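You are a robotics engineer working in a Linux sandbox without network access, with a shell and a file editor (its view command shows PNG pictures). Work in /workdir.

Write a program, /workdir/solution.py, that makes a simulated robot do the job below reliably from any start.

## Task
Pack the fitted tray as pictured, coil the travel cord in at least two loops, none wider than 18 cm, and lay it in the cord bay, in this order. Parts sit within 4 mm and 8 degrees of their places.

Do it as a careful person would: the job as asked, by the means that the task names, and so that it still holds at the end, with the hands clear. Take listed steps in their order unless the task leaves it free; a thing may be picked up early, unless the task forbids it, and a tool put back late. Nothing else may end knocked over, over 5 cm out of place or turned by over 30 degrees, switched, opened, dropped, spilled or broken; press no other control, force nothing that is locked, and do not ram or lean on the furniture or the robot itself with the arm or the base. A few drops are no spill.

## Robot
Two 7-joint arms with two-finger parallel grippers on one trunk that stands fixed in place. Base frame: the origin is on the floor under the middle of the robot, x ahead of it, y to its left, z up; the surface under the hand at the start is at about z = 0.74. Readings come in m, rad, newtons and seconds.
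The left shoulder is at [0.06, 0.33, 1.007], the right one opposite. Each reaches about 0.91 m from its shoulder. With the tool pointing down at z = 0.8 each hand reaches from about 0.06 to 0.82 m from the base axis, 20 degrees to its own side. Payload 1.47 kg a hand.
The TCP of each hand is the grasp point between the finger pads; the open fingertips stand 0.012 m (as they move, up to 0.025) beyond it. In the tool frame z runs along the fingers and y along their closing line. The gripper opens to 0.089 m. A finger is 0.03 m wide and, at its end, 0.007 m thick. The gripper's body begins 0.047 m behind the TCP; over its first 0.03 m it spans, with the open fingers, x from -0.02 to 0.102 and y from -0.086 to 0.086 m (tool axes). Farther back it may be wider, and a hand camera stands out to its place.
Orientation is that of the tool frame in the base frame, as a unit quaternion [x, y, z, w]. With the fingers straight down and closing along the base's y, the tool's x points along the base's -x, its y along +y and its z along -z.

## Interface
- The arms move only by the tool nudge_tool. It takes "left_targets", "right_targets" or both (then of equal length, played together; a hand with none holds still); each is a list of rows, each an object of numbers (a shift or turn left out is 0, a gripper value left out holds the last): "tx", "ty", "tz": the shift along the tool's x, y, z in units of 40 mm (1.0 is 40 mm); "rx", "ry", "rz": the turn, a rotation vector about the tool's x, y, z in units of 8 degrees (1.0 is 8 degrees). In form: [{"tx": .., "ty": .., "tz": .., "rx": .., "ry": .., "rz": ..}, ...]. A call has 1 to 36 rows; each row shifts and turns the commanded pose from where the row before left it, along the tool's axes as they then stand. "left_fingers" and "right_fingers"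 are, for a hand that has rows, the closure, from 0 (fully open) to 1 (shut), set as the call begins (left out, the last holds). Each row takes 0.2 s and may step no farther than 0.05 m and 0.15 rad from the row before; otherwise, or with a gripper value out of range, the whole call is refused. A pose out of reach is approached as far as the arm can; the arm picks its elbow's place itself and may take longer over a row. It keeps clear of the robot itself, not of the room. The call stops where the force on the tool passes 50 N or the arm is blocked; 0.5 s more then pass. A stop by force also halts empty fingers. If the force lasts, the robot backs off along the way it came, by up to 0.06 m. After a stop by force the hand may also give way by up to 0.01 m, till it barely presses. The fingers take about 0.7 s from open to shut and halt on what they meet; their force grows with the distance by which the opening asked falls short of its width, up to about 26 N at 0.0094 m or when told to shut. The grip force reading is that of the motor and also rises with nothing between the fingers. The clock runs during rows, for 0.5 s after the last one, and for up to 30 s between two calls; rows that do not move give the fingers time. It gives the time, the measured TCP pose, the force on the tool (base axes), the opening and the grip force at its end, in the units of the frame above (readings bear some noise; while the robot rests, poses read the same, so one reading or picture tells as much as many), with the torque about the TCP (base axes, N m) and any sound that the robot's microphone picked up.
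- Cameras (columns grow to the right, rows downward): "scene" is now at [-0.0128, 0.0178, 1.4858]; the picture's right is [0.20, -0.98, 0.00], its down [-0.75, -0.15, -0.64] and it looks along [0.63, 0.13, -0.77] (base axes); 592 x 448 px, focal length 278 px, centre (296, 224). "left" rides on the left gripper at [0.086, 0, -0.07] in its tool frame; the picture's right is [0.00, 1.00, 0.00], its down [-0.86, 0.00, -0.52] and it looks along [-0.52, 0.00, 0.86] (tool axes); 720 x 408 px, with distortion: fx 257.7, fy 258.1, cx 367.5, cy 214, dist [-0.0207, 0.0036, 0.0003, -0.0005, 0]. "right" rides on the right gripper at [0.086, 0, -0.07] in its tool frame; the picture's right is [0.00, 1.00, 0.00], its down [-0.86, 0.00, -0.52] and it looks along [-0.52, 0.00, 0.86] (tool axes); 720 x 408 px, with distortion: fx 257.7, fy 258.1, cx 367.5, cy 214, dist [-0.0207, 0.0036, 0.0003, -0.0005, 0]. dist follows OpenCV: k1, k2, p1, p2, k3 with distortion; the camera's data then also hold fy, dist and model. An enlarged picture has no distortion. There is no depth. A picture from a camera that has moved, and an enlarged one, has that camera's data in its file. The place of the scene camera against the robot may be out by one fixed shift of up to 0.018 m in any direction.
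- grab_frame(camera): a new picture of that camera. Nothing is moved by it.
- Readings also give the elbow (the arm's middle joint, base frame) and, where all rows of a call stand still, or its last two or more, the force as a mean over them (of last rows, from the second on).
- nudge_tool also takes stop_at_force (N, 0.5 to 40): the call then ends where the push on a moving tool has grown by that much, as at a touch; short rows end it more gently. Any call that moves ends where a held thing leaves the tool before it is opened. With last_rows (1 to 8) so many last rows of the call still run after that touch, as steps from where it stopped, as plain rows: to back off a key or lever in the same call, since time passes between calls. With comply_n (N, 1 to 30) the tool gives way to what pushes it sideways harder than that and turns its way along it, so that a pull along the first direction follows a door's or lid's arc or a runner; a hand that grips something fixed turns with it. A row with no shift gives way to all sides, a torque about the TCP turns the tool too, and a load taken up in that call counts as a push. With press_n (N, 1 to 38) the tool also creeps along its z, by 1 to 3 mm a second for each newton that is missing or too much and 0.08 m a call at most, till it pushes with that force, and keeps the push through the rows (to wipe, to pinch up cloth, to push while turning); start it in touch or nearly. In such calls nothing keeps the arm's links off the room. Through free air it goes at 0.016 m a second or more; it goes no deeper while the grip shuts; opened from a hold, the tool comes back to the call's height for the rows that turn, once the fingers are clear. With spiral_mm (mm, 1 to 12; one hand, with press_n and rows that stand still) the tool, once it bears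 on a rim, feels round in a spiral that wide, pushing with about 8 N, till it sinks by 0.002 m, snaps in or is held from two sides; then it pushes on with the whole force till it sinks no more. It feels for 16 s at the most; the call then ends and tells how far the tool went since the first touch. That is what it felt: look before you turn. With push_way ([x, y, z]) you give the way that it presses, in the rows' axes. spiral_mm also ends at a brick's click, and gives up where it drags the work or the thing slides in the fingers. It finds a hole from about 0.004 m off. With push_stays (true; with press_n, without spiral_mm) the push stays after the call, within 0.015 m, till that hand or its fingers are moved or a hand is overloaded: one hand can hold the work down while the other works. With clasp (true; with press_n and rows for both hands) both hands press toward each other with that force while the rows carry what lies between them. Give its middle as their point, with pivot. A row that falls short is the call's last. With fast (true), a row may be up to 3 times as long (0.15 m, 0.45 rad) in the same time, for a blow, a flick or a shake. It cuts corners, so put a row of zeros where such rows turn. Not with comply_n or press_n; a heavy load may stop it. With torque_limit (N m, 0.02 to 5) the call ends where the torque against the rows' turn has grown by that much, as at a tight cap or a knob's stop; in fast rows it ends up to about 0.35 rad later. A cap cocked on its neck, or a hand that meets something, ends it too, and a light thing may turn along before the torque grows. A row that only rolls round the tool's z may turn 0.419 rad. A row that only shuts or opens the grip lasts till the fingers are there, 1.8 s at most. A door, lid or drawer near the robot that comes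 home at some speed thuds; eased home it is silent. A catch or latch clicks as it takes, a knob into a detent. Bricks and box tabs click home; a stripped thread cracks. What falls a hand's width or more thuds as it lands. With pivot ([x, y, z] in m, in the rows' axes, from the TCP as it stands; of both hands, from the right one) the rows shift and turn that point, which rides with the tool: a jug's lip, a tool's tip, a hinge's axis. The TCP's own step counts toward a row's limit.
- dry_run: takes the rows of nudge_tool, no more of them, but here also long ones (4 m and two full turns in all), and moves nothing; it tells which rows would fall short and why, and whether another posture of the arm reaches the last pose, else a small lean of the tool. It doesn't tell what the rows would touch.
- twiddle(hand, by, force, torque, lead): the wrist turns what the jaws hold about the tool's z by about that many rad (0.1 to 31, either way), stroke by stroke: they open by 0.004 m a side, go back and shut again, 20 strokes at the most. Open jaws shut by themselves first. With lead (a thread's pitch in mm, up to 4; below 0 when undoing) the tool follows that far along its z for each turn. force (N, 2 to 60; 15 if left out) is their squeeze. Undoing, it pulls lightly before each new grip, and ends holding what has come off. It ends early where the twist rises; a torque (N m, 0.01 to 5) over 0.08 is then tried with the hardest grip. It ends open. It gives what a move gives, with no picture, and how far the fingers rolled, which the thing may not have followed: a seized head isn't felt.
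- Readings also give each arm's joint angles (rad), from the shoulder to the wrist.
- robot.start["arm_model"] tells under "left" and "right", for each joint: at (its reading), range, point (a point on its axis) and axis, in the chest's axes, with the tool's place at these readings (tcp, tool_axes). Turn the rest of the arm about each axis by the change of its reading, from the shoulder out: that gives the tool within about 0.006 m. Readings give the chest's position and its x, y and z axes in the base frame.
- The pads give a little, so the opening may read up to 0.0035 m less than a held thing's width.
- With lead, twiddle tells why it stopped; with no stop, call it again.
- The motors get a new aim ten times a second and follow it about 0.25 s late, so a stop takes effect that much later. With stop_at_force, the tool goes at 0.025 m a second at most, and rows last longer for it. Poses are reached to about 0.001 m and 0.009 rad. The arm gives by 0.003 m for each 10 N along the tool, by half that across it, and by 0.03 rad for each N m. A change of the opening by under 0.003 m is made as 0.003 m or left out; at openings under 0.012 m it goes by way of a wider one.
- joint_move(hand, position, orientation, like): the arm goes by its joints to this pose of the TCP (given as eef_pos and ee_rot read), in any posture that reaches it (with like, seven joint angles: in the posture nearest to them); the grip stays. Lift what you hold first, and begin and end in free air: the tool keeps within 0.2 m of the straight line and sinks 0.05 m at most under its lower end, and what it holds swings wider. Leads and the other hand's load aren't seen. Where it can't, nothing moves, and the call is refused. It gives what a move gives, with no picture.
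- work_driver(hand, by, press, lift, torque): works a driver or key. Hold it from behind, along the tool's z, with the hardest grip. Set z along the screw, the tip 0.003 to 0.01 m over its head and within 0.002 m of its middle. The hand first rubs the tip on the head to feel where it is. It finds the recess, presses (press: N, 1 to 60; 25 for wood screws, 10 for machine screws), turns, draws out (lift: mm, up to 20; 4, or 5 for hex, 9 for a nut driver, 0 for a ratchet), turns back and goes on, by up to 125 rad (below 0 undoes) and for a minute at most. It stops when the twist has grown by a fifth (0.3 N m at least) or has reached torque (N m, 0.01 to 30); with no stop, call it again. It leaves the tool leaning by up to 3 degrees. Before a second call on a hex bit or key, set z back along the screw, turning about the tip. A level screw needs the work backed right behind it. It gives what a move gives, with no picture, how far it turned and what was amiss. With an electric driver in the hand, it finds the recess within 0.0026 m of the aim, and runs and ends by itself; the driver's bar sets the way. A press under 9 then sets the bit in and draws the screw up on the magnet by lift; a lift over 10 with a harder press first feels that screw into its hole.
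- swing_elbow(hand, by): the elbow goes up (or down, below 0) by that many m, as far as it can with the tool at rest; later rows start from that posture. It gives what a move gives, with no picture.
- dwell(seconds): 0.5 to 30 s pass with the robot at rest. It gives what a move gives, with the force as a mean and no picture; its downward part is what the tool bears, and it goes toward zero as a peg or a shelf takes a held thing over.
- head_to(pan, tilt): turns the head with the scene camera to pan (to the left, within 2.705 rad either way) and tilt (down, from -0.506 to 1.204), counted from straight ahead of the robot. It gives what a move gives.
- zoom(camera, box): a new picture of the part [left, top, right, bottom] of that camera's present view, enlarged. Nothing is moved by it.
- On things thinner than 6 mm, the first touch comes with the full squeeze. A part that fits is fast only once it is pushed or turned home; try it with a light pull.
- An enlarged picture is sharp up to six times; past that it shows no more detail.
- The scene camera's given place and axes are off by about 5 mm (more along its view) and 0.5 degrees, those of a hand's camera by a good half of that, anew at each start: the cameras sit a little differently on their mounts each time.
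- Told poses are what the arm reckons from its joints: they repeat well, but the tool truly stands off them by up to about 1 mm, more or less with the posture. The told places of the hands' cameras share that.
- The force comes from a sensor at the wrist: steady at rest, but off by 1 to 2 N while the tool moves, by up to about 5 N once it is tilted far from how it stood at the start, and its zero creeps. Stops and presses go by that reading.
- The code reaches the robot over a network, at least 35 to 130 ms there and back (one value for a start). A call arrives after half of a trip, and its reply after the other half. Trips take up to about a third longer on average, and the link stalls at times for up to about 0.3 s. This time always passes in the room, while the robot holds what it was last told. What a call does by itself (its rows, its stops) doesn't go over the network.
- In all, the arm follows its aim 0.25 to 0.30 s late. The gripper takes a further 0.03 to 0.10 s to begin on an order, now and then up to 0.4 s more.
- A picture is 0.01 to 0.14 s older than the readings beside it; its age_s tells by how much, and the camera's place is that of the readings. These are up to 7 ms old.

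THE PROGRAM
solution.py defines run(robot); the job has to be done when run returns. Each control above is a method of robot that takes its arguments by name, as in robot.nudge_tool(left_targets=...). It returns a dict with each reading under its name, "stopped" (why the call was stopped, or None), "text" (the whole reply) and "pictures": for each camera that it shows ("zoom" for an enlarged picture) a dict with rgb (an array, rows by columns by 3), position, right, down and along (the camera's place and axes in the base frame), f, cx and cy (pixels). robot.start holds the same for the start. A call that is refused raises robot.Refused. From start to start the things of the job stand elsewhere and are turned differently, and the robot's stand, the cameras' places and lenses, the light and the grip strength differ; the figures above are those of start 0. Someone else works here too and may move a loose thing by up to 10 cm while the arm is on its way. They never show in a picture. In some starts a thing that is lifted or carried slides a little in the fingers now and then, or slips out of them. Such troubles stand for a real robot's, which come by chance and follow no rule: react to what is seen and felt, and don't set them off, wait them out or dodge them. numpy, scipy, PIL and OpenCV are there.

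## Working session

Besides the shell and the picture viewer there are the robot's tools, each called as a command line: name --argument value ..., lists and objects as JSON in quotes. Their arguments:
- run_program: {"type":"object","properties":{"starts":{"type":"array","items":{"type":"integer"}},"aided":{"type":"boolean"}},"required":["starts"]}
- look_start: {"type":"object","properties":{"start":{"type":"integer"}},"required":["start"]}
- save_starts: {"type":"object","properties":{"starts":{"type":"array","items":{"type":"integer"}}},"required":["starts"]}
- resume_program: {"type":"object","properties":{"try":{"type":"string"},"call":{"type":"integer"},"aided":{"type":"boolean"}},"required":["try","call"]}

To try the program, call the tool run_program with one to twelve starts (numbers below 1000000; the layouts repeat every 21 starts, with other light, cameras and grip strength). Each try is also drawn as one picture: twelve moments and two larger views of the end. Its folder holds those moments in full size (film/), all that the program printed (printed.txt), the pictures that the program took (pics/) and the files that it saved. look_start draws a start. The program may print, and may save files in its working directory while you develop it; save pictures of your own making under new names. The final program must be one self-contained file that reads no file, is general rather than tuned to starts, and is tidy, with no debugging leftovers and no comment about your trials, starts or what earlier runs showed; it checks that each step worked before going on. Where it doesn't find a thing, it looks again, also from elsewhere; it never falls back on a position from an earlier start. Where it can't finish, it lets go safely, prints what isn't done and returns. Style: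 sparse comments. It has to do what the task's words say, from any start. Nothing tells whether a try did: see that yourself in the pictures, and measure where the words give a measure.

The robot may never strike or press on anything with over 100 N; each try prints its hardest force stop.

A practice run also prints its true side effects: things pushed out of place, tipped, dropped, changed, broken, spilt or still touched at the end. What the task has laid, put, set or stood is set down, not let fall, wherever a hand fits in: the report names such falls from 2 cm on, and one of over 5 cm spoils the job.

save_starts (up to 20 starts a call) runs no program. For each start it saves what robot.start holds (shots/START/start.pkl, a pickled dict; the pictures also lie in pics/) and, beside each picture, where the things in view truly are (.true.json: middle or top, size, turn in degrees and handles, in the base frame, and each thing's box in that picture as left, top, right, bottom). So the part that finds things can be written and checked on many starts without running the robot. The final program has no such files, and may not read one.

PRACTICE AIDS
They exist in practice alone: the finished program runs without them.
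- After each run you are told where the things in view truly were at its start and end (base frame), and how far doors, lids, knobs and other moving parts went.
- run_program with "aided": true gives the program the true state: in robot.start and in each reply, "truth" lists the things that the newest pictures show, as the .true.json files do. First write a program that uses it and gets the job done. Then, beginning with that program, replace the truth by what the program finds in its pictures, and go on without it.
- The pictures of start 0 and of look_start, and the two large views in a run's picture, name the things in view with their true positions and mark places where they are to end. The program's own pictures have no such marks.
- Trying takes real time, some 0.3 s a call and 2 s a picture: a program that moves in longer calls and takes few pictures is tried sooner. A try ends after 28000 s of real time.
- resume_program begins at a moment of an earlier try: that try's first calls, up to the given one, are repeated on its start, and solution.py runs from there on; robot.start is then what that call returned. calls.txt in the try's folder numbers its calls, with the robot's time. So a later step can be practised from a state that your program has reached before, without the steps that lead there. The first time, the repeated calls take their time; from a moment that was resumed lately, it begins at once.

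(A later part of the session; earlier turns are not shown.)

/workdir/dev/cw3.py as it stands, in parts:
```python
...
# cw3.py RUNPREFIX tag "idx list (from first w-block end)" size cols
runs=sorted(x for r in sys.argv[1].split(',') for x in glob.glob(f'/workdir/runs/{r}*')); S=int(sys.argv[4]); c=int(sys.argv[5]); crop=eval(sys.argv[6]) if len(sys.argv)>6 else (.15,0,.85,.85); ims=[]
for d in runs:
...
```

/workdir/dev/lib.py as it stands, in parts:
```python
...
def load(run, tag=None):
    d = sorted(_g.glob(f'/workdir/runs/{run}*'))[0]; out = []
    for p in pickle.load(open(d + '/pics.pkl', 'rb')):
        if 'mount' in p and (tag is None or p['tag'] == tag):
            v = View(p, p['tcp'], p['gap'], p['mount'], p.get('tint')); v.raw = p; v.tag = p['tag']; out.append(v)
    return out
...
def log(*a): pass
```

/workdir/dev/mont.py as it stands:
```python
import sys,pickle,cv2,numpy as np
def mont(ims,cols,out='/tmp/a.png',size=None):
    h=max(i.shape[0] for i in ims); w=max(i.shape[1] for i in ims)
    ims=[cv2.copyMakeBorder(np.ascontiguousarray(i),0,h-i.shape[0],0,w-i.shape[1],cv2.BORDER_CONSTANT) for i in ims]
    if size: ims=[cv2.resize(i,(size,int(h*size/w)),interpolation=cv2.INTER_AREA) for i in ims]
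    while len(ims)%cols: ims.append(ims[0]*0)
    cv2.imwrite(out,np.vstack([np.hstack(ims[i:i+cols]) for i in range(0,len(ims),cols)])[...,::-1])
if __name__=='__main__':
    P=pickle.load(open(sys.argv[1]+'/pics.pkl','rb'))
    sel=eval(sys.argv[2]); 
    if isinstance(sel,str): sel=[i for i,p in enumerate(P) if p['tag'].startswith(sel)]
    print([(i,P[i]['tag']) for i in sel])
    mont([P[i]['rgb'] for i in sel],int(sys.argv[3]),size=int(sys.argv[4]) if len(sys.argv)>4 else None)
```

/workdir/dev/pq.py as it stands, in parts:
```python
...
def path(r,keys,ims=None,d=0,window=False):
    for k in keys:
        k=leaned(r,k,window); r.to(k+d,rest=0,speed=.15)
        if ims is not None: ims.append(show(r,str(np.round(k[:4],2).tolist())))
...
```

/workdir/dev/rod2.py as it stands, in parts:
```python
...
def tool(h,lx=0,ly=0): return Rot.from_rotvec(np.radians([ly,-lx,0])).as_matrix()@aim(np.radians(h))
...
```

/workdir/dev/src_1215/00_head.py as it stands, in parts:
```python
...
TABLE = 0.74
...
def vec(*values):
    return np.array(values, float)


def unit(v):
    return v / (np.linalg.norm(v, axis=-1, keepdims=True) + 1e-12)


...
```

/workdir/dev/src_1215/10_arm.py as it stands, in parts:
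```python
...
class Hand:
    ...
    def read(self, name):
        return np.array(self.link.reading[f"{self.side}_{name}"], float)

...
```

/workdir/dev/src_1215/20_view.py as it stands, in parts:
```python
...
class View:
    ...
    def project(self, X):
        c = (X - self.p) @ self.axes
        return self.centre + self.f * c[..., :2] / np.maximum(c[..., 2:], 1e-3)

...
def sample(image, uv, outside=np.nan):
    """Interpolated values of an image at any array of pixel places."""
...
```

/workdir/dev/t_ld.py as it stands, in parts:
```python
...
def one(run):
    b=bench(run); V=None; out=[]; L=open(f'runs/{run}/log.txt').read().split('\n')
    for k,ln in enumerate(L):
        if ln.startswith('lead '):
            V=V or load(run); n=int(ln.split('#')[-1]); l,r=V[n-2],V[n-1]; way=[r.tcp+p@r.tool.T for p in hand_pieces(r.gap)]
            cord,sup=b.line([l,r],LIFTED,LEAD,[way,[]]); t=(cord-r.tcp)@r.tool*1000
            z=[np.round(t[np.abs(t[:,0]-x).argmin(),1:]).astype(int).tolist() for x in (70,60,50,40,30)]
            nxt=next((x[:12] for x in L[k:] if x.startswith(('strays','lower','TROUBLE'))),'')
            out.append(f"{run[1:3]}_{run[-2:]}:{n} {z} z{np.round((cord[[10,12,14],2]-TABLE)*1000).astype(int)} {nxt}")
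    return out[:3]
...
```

View /tmp/a.png

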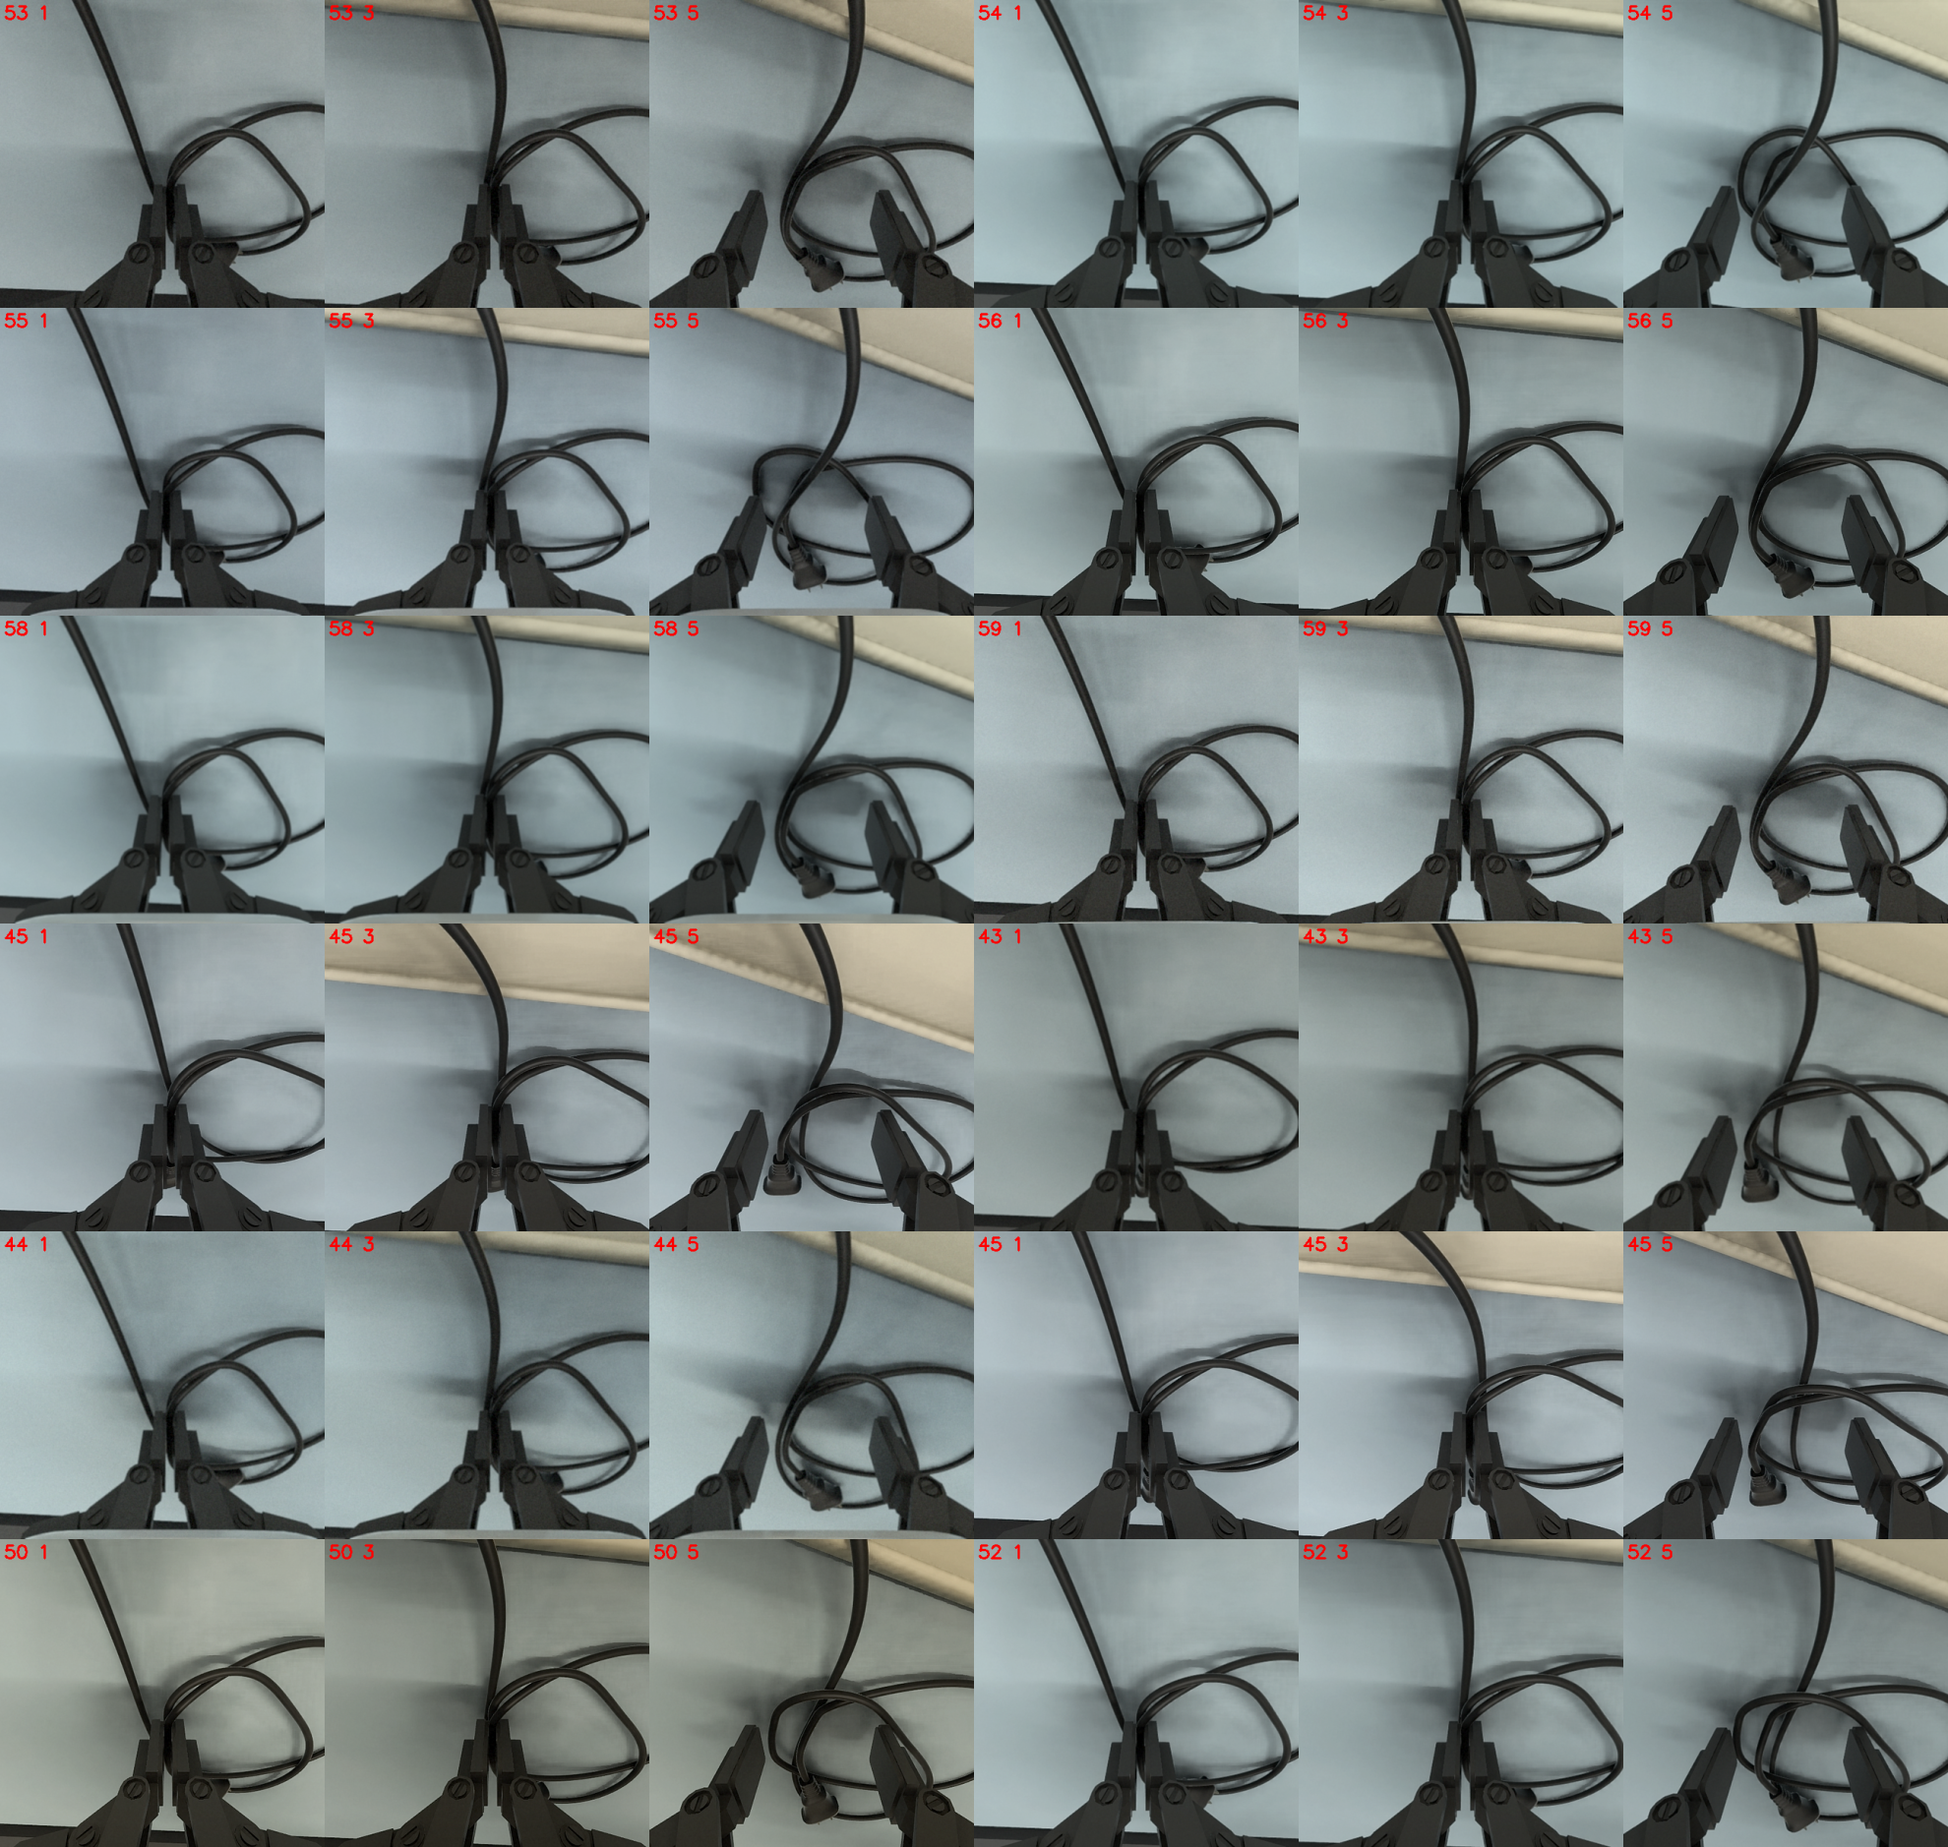

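```bash
cd /workdir && cat dev/lib.py dev/src/20_view.py dev/src/60_trace.py && sed -n 1,150p dev/src/10_arm.py
```

```text
import glob as _g, os as _o
for _f in sorted(_g.glob('/workdir/dev/src/*.py')): exec(compile(open(_f).read(), _f, 'exec'))
import pickle, time, sys
from mont import mont
np.set_printoptions(precision=4, suppress=True, linewidth=200)
def load(run, tag=None):
    d = sorted(_g.glob(f'/workdir/runs/{run}*'))[0]; out = []
    for p in pickle.load(open(d + '/pics.pkl', 'rb')):
        if 'mount' in p and (tag is None or p['tag'] == tag):
            v = View(p, p['tcp'], p['gap'], p['mount'], p.get('tint')); v.raw = p; v.tag = p['tag']; out.append(v)
    return out
def dots(v, X, col=(255, 0, 0), im=None, r=1.2):
    im = np.ascontiguousarray(v.raw['rgb']).copy() if im is None else im
    for u in v.project(np.reshape(X, (-1, 3))):
        if np.abs(u).max() < 5e3: cv2.circle(im, tuple(np.round(u * 16).astype(int)), int(r * 16), col, -1, cv2.LINE_AA, 4)
    return im
def fakestart():
    return pickle.load(open('/workdir/shots/0/start.pkl', 'rb'))
def log(*a): pass
# ---------------------------------------------------------------- pictures

CAMERA_AT = vec(0.086, 0, -0.07)
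CAMERA_AXES = turn(rotvec(np.array([[0, 1, 0], [-0.8565, 0, -0.5161], [-0.5161, 0, 0.8565]]).T))


def box_points(x, y, z):
    return np.array(list(itertools.product(x, y, z)), float)


def gripper_pieces(gap):
    """Convex pieces that cover the gripper, in tool axes."""
    tip, half = tip_depth(gap), gap / 2
    pieces = [box_points((-0.02, 0.03), (-0.06, 0.06), (-0.065, -0.047))]
    for sign in (-1, 1):
        pad = box_points((-0.016, 0.016), (half - 0.001, half + 0.008), (tip - 0.045, tip + 0.001))
        back = box_points((-0.016, 0.016), (half, half + 0.017), (tip - 0.045, tip - 0.02))
        lever = box_points((-0.016, 0.018), (0.005, half * 0.6 + 0.055), (-0.06, -0.05))
        pieces += [np.r_[pad, back] * [1, sign, 1], np.r_[back[::2], lever] * [1, sign, 1]]
    return pieces


def hand_pieces(gap):
    """The same for the whole hand with its camera."""
    ring = yawed(np.arange(12) * np.pi / 6)[:, :, 0]
    palm = np.r_[box_points((-0.02, 0.02), (-0.04, 0.04), [-0.047]), 0.046 * ring - 0.125 * UP, 0.046 * ring - 0.2 * UP]
    bracket = np.r_[box_points((0.08, 0.095), (-0.007, 0.007), [-0.085]), box_points([0.03], (-0.007, 0.007), (-0.11, -0.125))]
    return [*gripper_pieces(gap), palm, bracket, box_points((0.075, 0.105), (-0.016, 0.016), (-0.065, -0.095))]


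class View:
    """A picture of a hand camera with its place; mount is that hand's correction."""

    def __init__(self, picture, tcp, gap, mount, tint=None):
        self.rgb = cv2.GaussianBlur(np.asarray(picture["rgb"], np.float32), (0, 0), 0.7)
        self.f, self.centre = picture["f"], vec(picture["cx"], picture["cy"]) - 0.5
        self.told = turn(rotvec(np.array([picture["right"], picture["down"], picture["along"]]).T))
        self.tcp, self.gap, self.tool = tcp, gap, self.told @ CAMERA_AXES.T
        self.tint, self.paints = tint, None
        self.place(mount)

    def place(self, mount):
        self.p = self.tcp + self.tool @ CAMERA_AT + self.told @ mount[:3]
        self.axes = self.told @ turn(mount[3:])

    def project(self, X):
        c = (X - self.p) @ self.axes
        return self.centre + self.f * c[..., :2] / np.maximum(c[..., 2:], 1e-3)

    def scale(self, X):
        """Pixels per metre at this point."""
        return self.f / np.linalg.norm(X - self.p)

    def on_plane(self, uv, z):
        ray = np.concatenate([(uv - self.centre) / self.f, np.ones_like(uv[..., :1])], -1) @ self.axes.T
        return self.p + ray * (z - self.p[2]) / np.minimum(ray[..., 2:], -1e-3)

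    def cover(self, pieces):
        mask = np.zeros(self.rgb.shape[:2], np.uint8)
        for piece in pieces:
            hull = cv2.convexHull(np.clip(self.project(piece), -2e4, 2e4).astype(np.float32))
            cv2.fillConvexPoly(mask, (hull * 8).round().astype(np.int32), 1, shift=3)
        return mask > 0

    def gripper(self):
        return self.cover([self.tcp + piece @ self.tool.T for piece in gripper_pieces(self.gap)])


def sample(image, uv, outside=np.nan):
    """Interpolated values of an image at any array of pixel places."""
    flat = np.asarray(uv, np.float32).reshape(-1, 2)
    grid = np.r_[flat, np.zeros((1024 - len(flat) % 1024, 2), np.float32)].reshape(-1, 1024, 2)
    values = cv2.remap(image, grid, None, cv2.INTER_LINEAR, borderMode=cv2.BORDER_CONSTANT,
                       borderValue=(outside,) * 4)
    return values.reshape(-1, *image.shape[2:])[:len(flat)].reshape(*uv.shape[:-1], *image.shape[2:])


def disc(radius):
    return cv2.getStructuringElement(cv2.MORPH_ELLIPSE, (2 * int(round(radius)) + 1,) * 2)


def viewpoint(eye, target, facing=0.0):
    """The tool pose at which its camera looks from eye at target, the picture's top toward facing."""
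    along = unit(target - eye)
    right = unit(np.cross(along, yawed(facing)[:, 0] + 0.3 * UP))
    R = np.array([right, np.cross(along, right), along]).T @ CAMERA_AXES.T
    return eye - R @ CAMERA_AT, R


# ---------------------------------------------------------------- tracing the cord

CORD_LENGTH = 1.10
CORD_STEP = 0.01
UNSEEN = 0.45
# A search's breadth and grain, the usual bend, the price of height, the grey that counts as black,
# the worth of a broad black patch, and its box in the tray's frame.
Search = collections.namedtuple("Search", "beam grain curl weight dark patch box")
LOOSE = Search(1200, vec(2, 2, 3, 150, 150) / 1000, 0, 3.5, 0.36, UNSEEN, vec((-0.5, -0.9, 0), (0.3, 0.5, 0.79)))
LIFTED = LOOSE._replace(beam=2500, weight=0.2, box=vec((-0.5, -0.9, 0), (0.3, 0.5, 0.83)))
COILED = Search(3000, vec(2.5, 2.5, 5, 180, 300) / 1000, 0.15, 2.0, 0.3, 0.6, vec((-0.16, -0.22, 0), (0.065, 0.01, 0.8)))


def cord_evidence(view, search, hidden):
    """Per pixel: 1 on thin black lines, about a half where it cannot be told, else 0."""
    grey = view.rgb.mean(2)
    width = view.f * 0.005 / max(view.p[2] - FLOOR, 0.1)
    ground = cv2.morphologyEx(grey, cv2.MORPH_CLOSE, disc(2.2 * width))
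    black = np.clip(2 - grey / np.median(grey) / search.dark, 0, 1)
    thin = np.clip((0.85 - grey / (ground + 1)) / 0.45, 0, 1)
    evidence = black * np.maximum(thin, search.patch)
    evidence[view.gripper() | view.cover(hidden)] = UNSEEN
    return cv2.GaussianBlur(evidence.astype(np.float32), (0, 0), 0.25 * width)


def doubt(seen):
    return 3 * ((1 - seen) ** 2).mean(0)


def trace_cord(views, maps, root, way, tray, search, length):
    """The cord's middle line from its root on, by a beam search over all views; with its support."""
    beam = search.beam
    widths = [view.f * 0.0035 / (view.p[2] - FLOOR) for view in views]
    bends = np.array(list(itertools.product(np.arange(-4, 5) * 0.09, np.arange(-2, 3) * 0.11)))
    shifts = box_points(*[np.arange(-3, 4) * 0.002] * 3)
    paths = (root + shifts)[:, None]
    angles = np.tile([heading(way), np.arcsin(way[2])], (len(paths), 1))
    last, cost, support = np.zeros((len(paths), 2)), 2e4 * (shifts ** 2).sum(1), np.zeros((len(paths), 0))
    for n in range(int(round(length / CORD_STEP))):
        odd = bends - [search.curl * (n > 12), 0]
        a = angles[:, None] + bends
        step = CORD_STEP * np.stack([np.cos(a[..., 0]) * np.cos(a[..., 1]),
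                                     np.sin(a[..., 0]) * np.cos(a[..., 1]), np.sin(a[..., 1])], -1)
        ends = paths[:, -1, None] + step
        seen = np.array([sample(m, v.project(np.stack([ends, ends - step / 2])), UNSEEN).mean(0)
                         for m, v in zip(maps, views)])
        at = to_tray(tray, ends)
        height = at[..., 2] - np.where((np.abs(at[..., :2]) < TRAY_HALF).all(-1), FLOOR, TABLE) - 0.0025
        prior = (cost[:, None] + 2 * ((odd ** 2).sum(1) + ((bends - last[:, None]) ** 2).sum(-1))
                 + search.weight * np.abs(height) + 150 * np.maximum(-0.002 - height, 0)
                 + 100 * np.abs(at - np.clip(at, *search.box)).sum(-1))
        picks = np.argsort((prior + doubt(seen)).ravel())[:8 * beam]
        cells = np.c_[ends.reshape(-1, 3)[picks], a.reshape(-1, 2)[picks]] / search.grain
        picks = picks[np.sort(np.unique(cells.round() @ 1009.0 ** np.arange(5), return_index=True)[1])]
        i, j = np.unravel_index(picks[:3 * beam], prior.shape)
        seen = seen[:, i, j]
        if paths.shape[1] > 12:
            for k, view in enumerate(views):  # pixels that the path already explains count less
                old, new = view.project(paths[:, :-10]), view.project(ends[i, j])[:, None]
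                near = np.clip(((old[i] - new) ** 2).sum(-1).argmin(1), 1, old.shape[1] - 2)
                along, off = unit(old[i, near + 1] - old[i, near - 1]), new[:, 0] - old[i, near]
                off -= along * np.clip((off * along).sum(1), -2 * widths[k], 2 * widths[k])[:, None]
                seen[k] *= np.clip(np.linalg.norm(off, axis=1) / widths[k], 0.55, 1)
        total = prior[i, j] + doubt(seen)
        keep = np.argsort(total)[:beam]
        i, j, cost = i[keep], j[keep], total[keep]
        paths, angles, last = np.concatenate([paths[i], ends[i, j, None]], 1), a[i, j], bends[j]
        support = np.c_[support[i], seen.mean(0)[keep]]
    return paths[0], support[0]


def covered(views, points):
    """Which of these points lie behind something black in all views that show them."""
    marks = []
    for view in views:
        grey = view.rgb.mean(2)
        marks.append(sample(np.where(view.gripper(), np.nan, grey / np.median(grey)).astype(np.float32), view.project(points)))
    return ~(np.array(marks) > 0.45).any(0) & np.isfinite(marks).any(0)


def headings(cord):
    return np.degrees(np.unwrap(heading(np.gradient(cord, axis=0))))


def loop_widths(cord):
    """The widths of the whole turns that the cord makes round its middle, counted back from its end."""
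    angle = np.unwrap(heading(cord - cord[len(cord) // 5:].mean(0)))
    turns = np.abs(angle - angle[-1]) // (2 * np.pi)
    loops = [cord[turns == n, :2] for n in range(int(turns.max()))]
    return [np.linalg.norm(loop[:, None] - loop, axis=2).max() for loop in loops]


# ---------------------------------------------------------------- arms

def tip_depth(gap):
    """How far the fingertips stand beyond the TCP at this opening."""
    return np.sqrt(0.055 ** 2 - (gap / 2 - 0.009) ** 2) - 0.03004


class Chain:
    """Kinematics of one arm, for many postures at once."""

    def __init__(self, start, side):
        model = start["arm_model"][side]
        origin, axes = np.array(start["chest position"]), np.array(start["chest axes"])
        self.at = np.array(model["at"])
        self.low, self.high = np.array(model["range"]).T
        self.points = origin + np.array(model["point"]) @ axes
        self.axes = unit(np.array(model["axis"]) @ axes)
        self.tcp = origin + np.array(model["tcp"]) @ axes
        self.tool = turn(rotvec((np.array(model["tool_axes"]) @ axes).T))
        self.cross = np.array([np.cross(np.eye(3), a) for a in self.axes])
        self.shoulder = self.points[0]

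    def forward(self, q):
        q = np.atleast_2d(q)
        R, t = np.tile(np.eye(3), (len(q), 1, 1)), np.zeros((len(q), 3))
        points, axes = np.zeros((2, len(q), 7, 3))
        for i, K in enumerate(self.cross):
            points[:, i], axes[:, i] = R @ self.points[i] + t, R @ self.axes[i]
            d = (q[:, i] - self.at[i])[:, None, None]
            R = R @ (np.eye(3) + np.sin(d) * K + (1 - np.cos(d)) * (K @ K))
            t = points[:, i] - R @ self.points[i]
        return R @ self.tcp + t, R @ self.tool, points, axes

    def near_enough(self, p, R):
        """A quick test that leaves out poses far beyond the arm's reach."""
        return np.linalg.norm(p - 0.247 * R[:, :, 2] - self.shoulder, axis=1) < 0.73

    def inverse(self, p, R, q=None, steps=40, swivel=0.0):
        """Joint angles with the elbow high, and how far they miss the pose."""
        p, R = np.atleast_2d(p), np.reshape(R, (-1, 3, 3))
        if q is None:
            q = np.tile([0, 0.3, 0, 1.5, 0, 1.3, 0], (len(p), 1))
            q[:, 0] = np.sign(self.axes[0, 2]) * heading(p - self.shoulder)
            _, Q, _, axes = self.forward(q)
            Q = turn(np.cross(Q[:, :, 2], R[:, :, 2])) @ Q
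            sine = (np.cross(Q[:, :, 0], R[:, :, 0]) * R[:, :, 2]).sum(1) * (axes[:, 6, 2] * -1).round()
            q[:, 6] = np.arctan2(sine, (Q[:, :, 0] * R[:, :, 0]).sum(1))
        q = np.array(np.broadcast_to(q, (len(p), 7)))
        for i in range(steps):
            t, Q, points, axes = self.forward(q)
            miss = np.c_[p - t, 0.3 * rotvec(R @ Q.transpose(0, 2, 1))]
            Jt = np.concatenate([np.cross(axes, t[:, None] - points), 0.3 * axes], 2)
            J = Jt.transpose(0, 2, 1)
            wish = np.zeros_like(q)
            wish[:, 2] = 0.3 * (swivel - q[:, 2]) * (i < steps - 8)
            rest = miss[..., None] - J @ wish[..., None]
            step = wish + (Jt @ np.linalg.solve(J @ Jt + 4e-4 * np.eye(6), rest))[..., 0]
            step *= np.minimum(1, 0.4 / (np.abs(step).max(1, keepdims=True) + 1e-9))
            q = np.clip(q + step, self.low + 0.05, self.high - 0.05)
        return q, np.linalg.norm(miss, axis=1)


class Link:
    """The robot together with its newest readings."""

    def __init__(self, robot):
        self.robot, self.reading = robot, dict(robot.start)

    def call(self, control, **arguments):
        try:
            reply = getattr(self.robot, control)(**arguments)
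        except self.robot.Refused as refusal:
            raise Trouble(f"{control} was refused: {refusal}") from None
        self.reading.update(reply)
        return reply


class Hand:
    def __init__(self, link, side):
        self.link, self.side = link, side
        self.chain = Chain(link.reading, side)
        self.mount, self.tint = np.zeros(6), None

    def read(self, name):
        return np.array(self.link.reading[f"{self.side}_{name}"], float)

    @property
    def p(self):
        return self.read("eef_pos")

    @property
    def R(self):
        return Rot.from_quat(self.read("ee_rot")).as_matrix()

    @property
    def gap(self):
        return float(self.read("finger_gap"))

    def rows(self, poses, step=0.035):
        p, R, rows = self.p, self.R, []
        for q, Q in poses:
            spin = rotvec(R.T @ Q)
            n = max(1, int(np.ceil(max(np.linalg.norm(q - p) / step, np.linalg.norm(spin) / 0.135))))
            for i in range(n):
                values = np.r_[(q - p) @ R @ turn(spin * i / n) / 0.04, np.degrees(spin) / 8] / n
                rows.append(dict(zip(("tx", "ty", "tz", "rx", "ry", "rz"), values.tolist())))
            p, R = q, Q
        return rows

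    def follow(self, poses, step=0.035, **options):
        """Move through the poses; gives the reason if the move was stopped."""
        rows = self.rows(poses, step)
        for i in range(0, len(rows), 36):
            reply = self.link.call("nudge_tool", **{f"{self.side}_targets": rows[i:i + 36]}, **options)
            if reply["stopped"]:
                return reply["stopped"]
        return None

    def move(self, p, R=None, step=0.035, **options):
        return self.follow([(np.array(p, float), self.R if R is None else R)], step, **options)

    def jump(self, p, R, like=None):
        """Go to a pose in free air by the joints."""
        if like is None:
            q, miss = self.chain.inverse(p, R)
            if miss[0] > 0.002:
                raise Trouble("a pose is out of reach")
            like = q[0]
        reply = self.link.call("joint_move", hand=self.side, position=np.array(p, float).tolist(),
                               orientation=Rot.from_matrix(R).as_quat().tolist(), like=like.tolist())
        if reply["stopped"]:
            raise Trouble(f"the {self.side} arm was stopped: {reply['stopped']}")

    def fingers(self, gap):
        closure = float(np.clip(1 - gap / FULL_GAP, 0, 1))
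        self.link.call("nudge_tool", **{f"{self.side}_targets": [{}], f"{self.side}_fingers": closure})
        return self.gap

    def look(self, point=None, size=0.1):
        """An undistorted picture: the whole view, or enlarged round a point."""
        box = [0, 0, 720, 408]
        if point is not None:
            c = ((point - self.p) @ self.R - CAMERA_AT) @ CAMERA_AXES
            half = np.clip(129 * size / c[2], 34, 204) * vec(720 / 408, 1)
            middle = np.clip(vec(367, 214) + 258 * c[:2] / c[2], half, vec(720, 408) - half)
            box = np.r_[middle - half, middle + half].round().astype(int).tolist()
        picture = self.link.call("zoom", camera=self.side, box=box)["pictures"]["zoom"]
        return View(picture, self.p, self.gap, self.mount, self.tint)
```

```bash
cd /workdir && cat > dev/t_open.py <<'E'
import sys; sys.path.insert(0,'/workdir/dev')
from lib import *
ims=[]
for d in sorted(sum([_g.glob(f'/workdir/runs/{r}*') for r in sys.argv[1].split()],[])):
    run=d.split('/')[-1]
    try: vs=load(run,'w')
    except Exception: continue
    vs=[v for v in vs if .06<v.gap<.075 and v.tcp[2]<.79]
    if not vs: continue
    v=vs[0]
    ex,ey=unit(v.tool[:,0]*[1,1,0]),unit(v.tool[:,1]*[1,1,0])
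    xs,ys=np.arange(.09,-.09,-.0007),np.arange(-.06,.1,.0007)
    P=vec(*v.tcp[:2],TABLE+.003)+xs[:,None,None]*ex+ys[None,:,None]*ey
    im=np.nan_to_num(sample(v.raw['rgb'].astype(np.float32),v.project(P))); im=(255*(im/255)**.75).astype(np.uint8).copy()
    px=lambda x,y:(int((y+.06)/.0007),int((.09-x)/.0007))
    for s in (-1,1): cv2.rectangle(im,px(-.015,s*.034),px(.015,s*.041),(255,0,0),1)
    cv2.drawMarker(im,px(0,0),(0,255,0),0,8)
    L=open(d+'/log.txt').read().split('\n'); k=[i for i,l in enumerate(L) if l.startswith('lower')][1]
    t=[];n=0
    for l in L[k:]:
        if l.startswith('touch'): t.append(l.split()[1][3:])
        if l.startswith('pinch'): n+=1; g=l.split()[1]
        if l.startswith('lead '): break
    cv2.putText(im,f'{run[1:3]}/{run[9:]} {",".join(t)} n{n} {g[4:]}',(2,14),0,.45,(255,0,0),1); ims.append(im)
mont(ims,int(sys.argv[2]),size=int(sys.argv[3]))
print(len(ims))
E
ls runs | cut -c1-3 | uniq -c | tail -14; python3 dev/t_open.py "055 056 057 058" 8 240
```

```text
      1 045
      1 046
      1 047
      4 048
      1 049
      1 050
     12 051
      1 052
      1 053
      1 054
     12 055
     12 056
     12 057
     10 058Traceback (most recent call last):
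  File "/workdir/dev/t_open.py", line 4, in <module>
    for d in sorted(sum([_g.glob(f'/workdir/runs/{r}*') for r in sys.argv[1].split()],[])):
                         ^^
NameError: name '_g' is not defined
```

View /tmp/a.png

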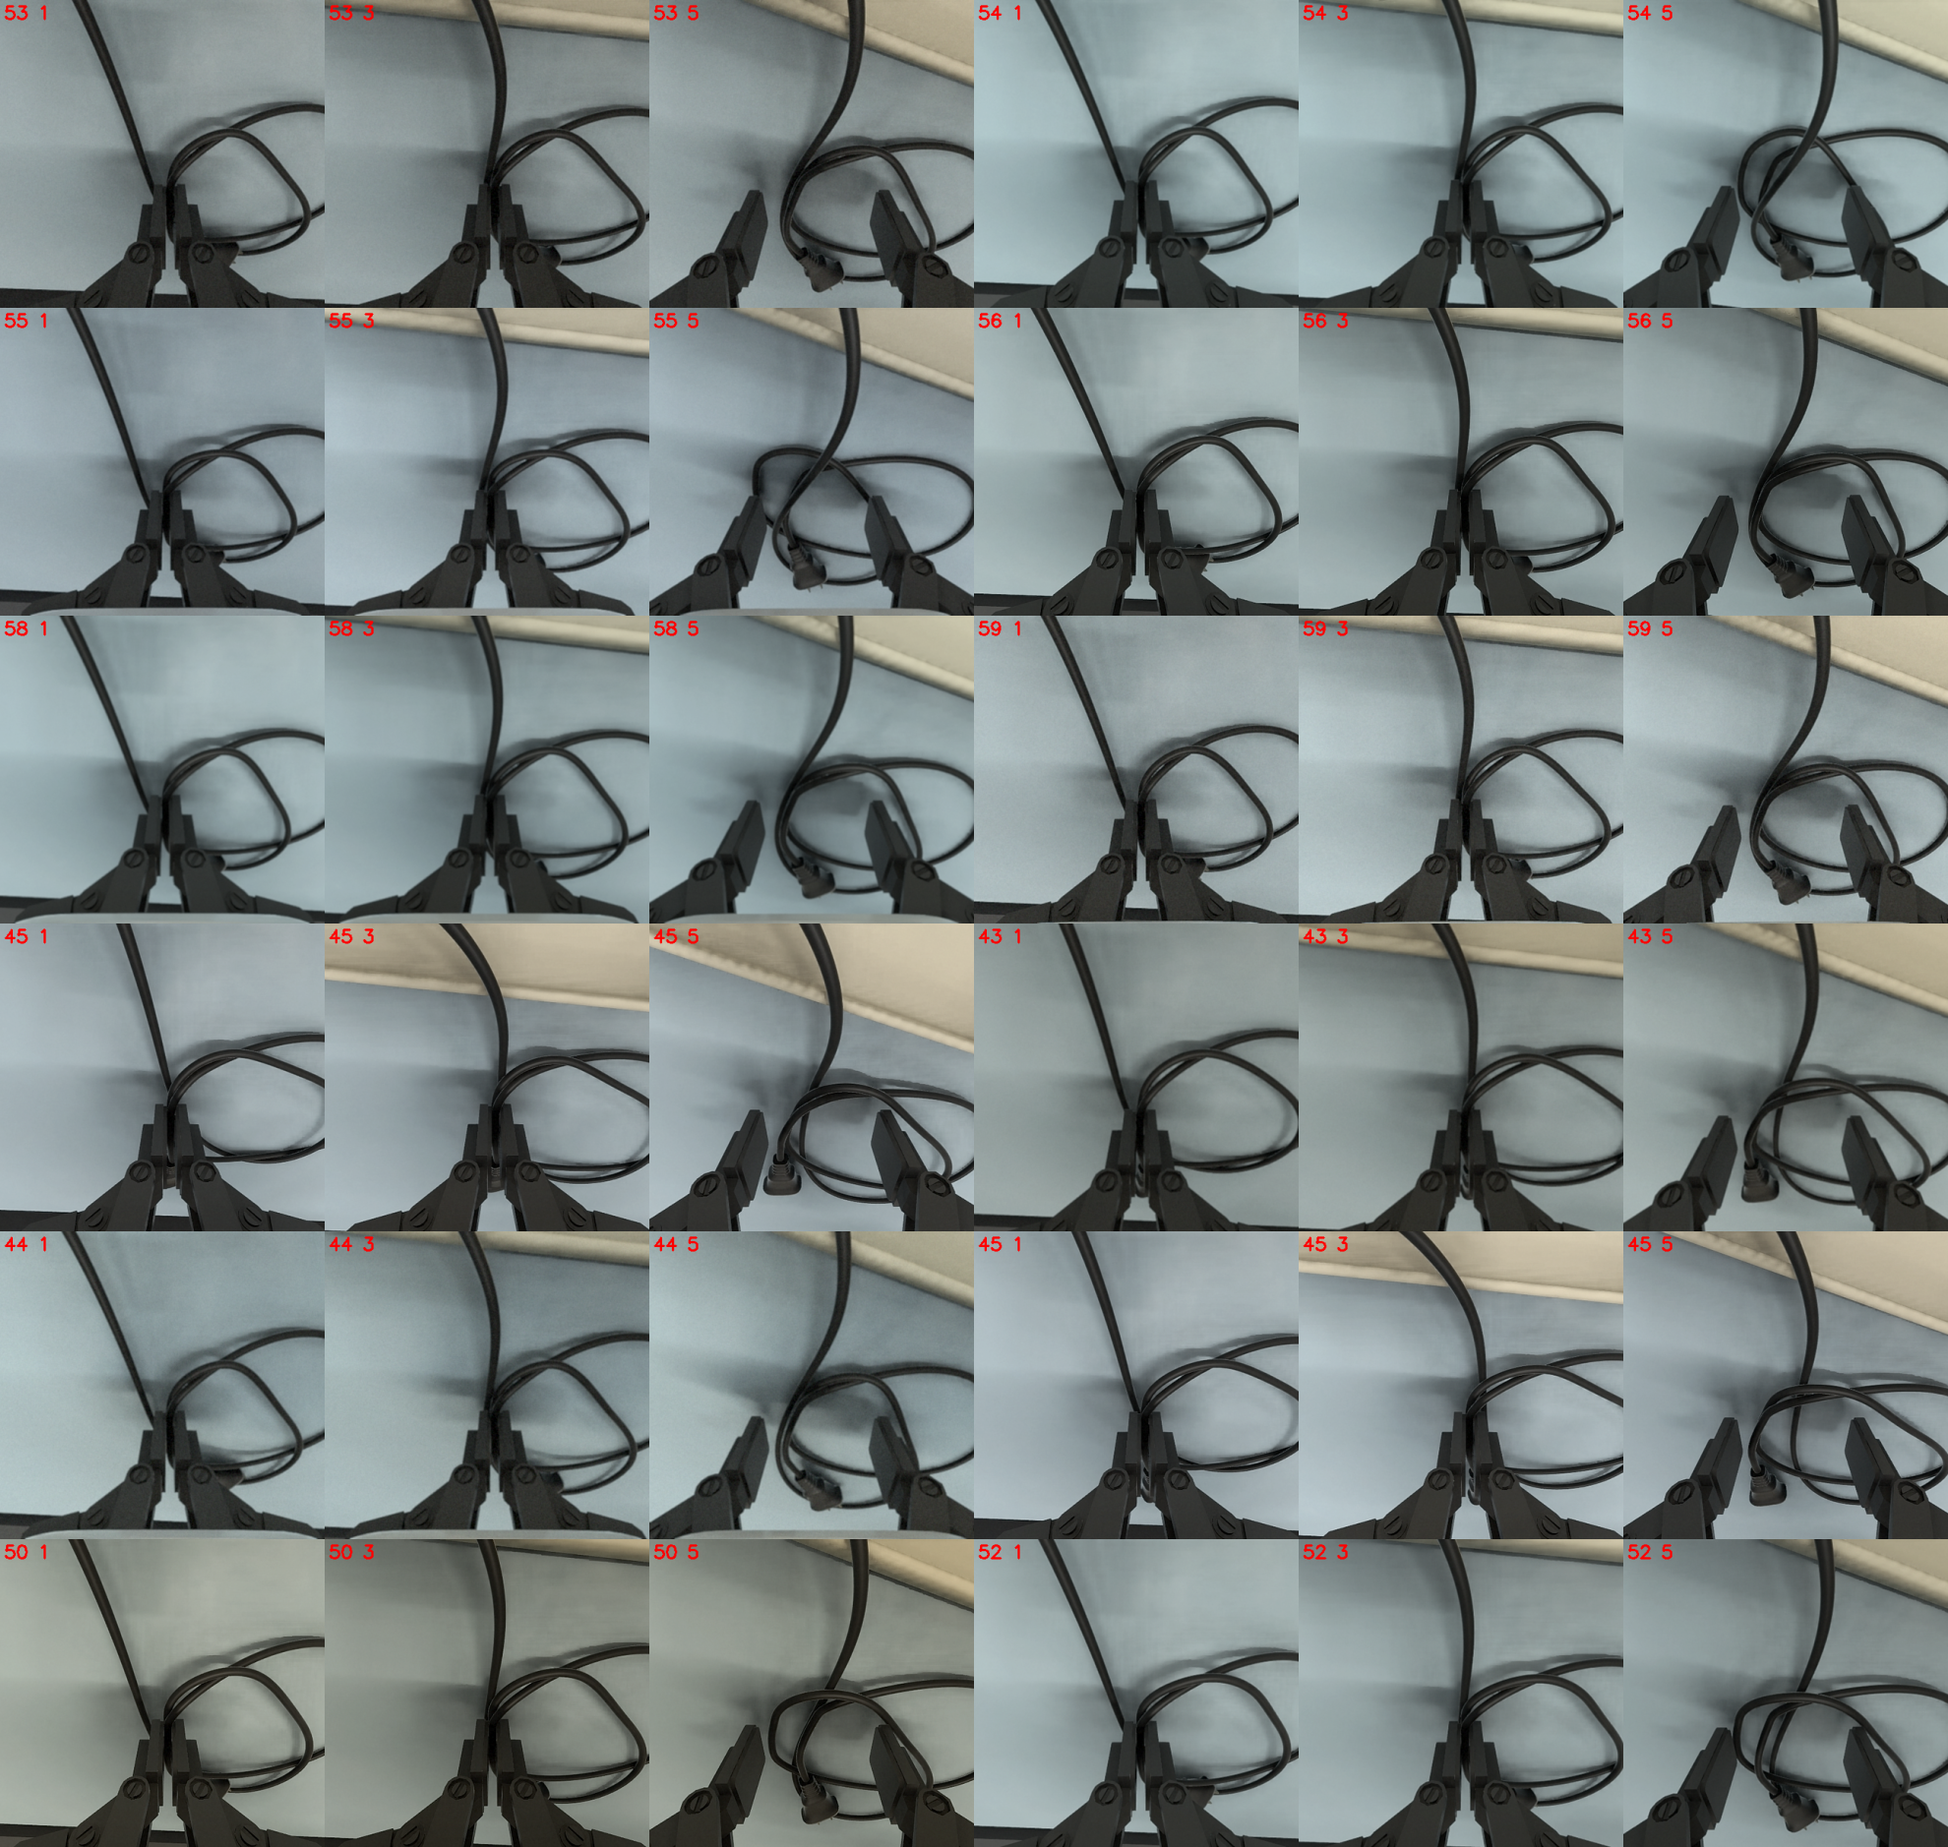

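```bash
cd /workdir && sed -i 's/^from lib import \*/from lib import *\nimport glob as _g/' dev/t_open.py && python3 dev/t_open.py "055 056 057 058" 8 240
```

```text
25
```

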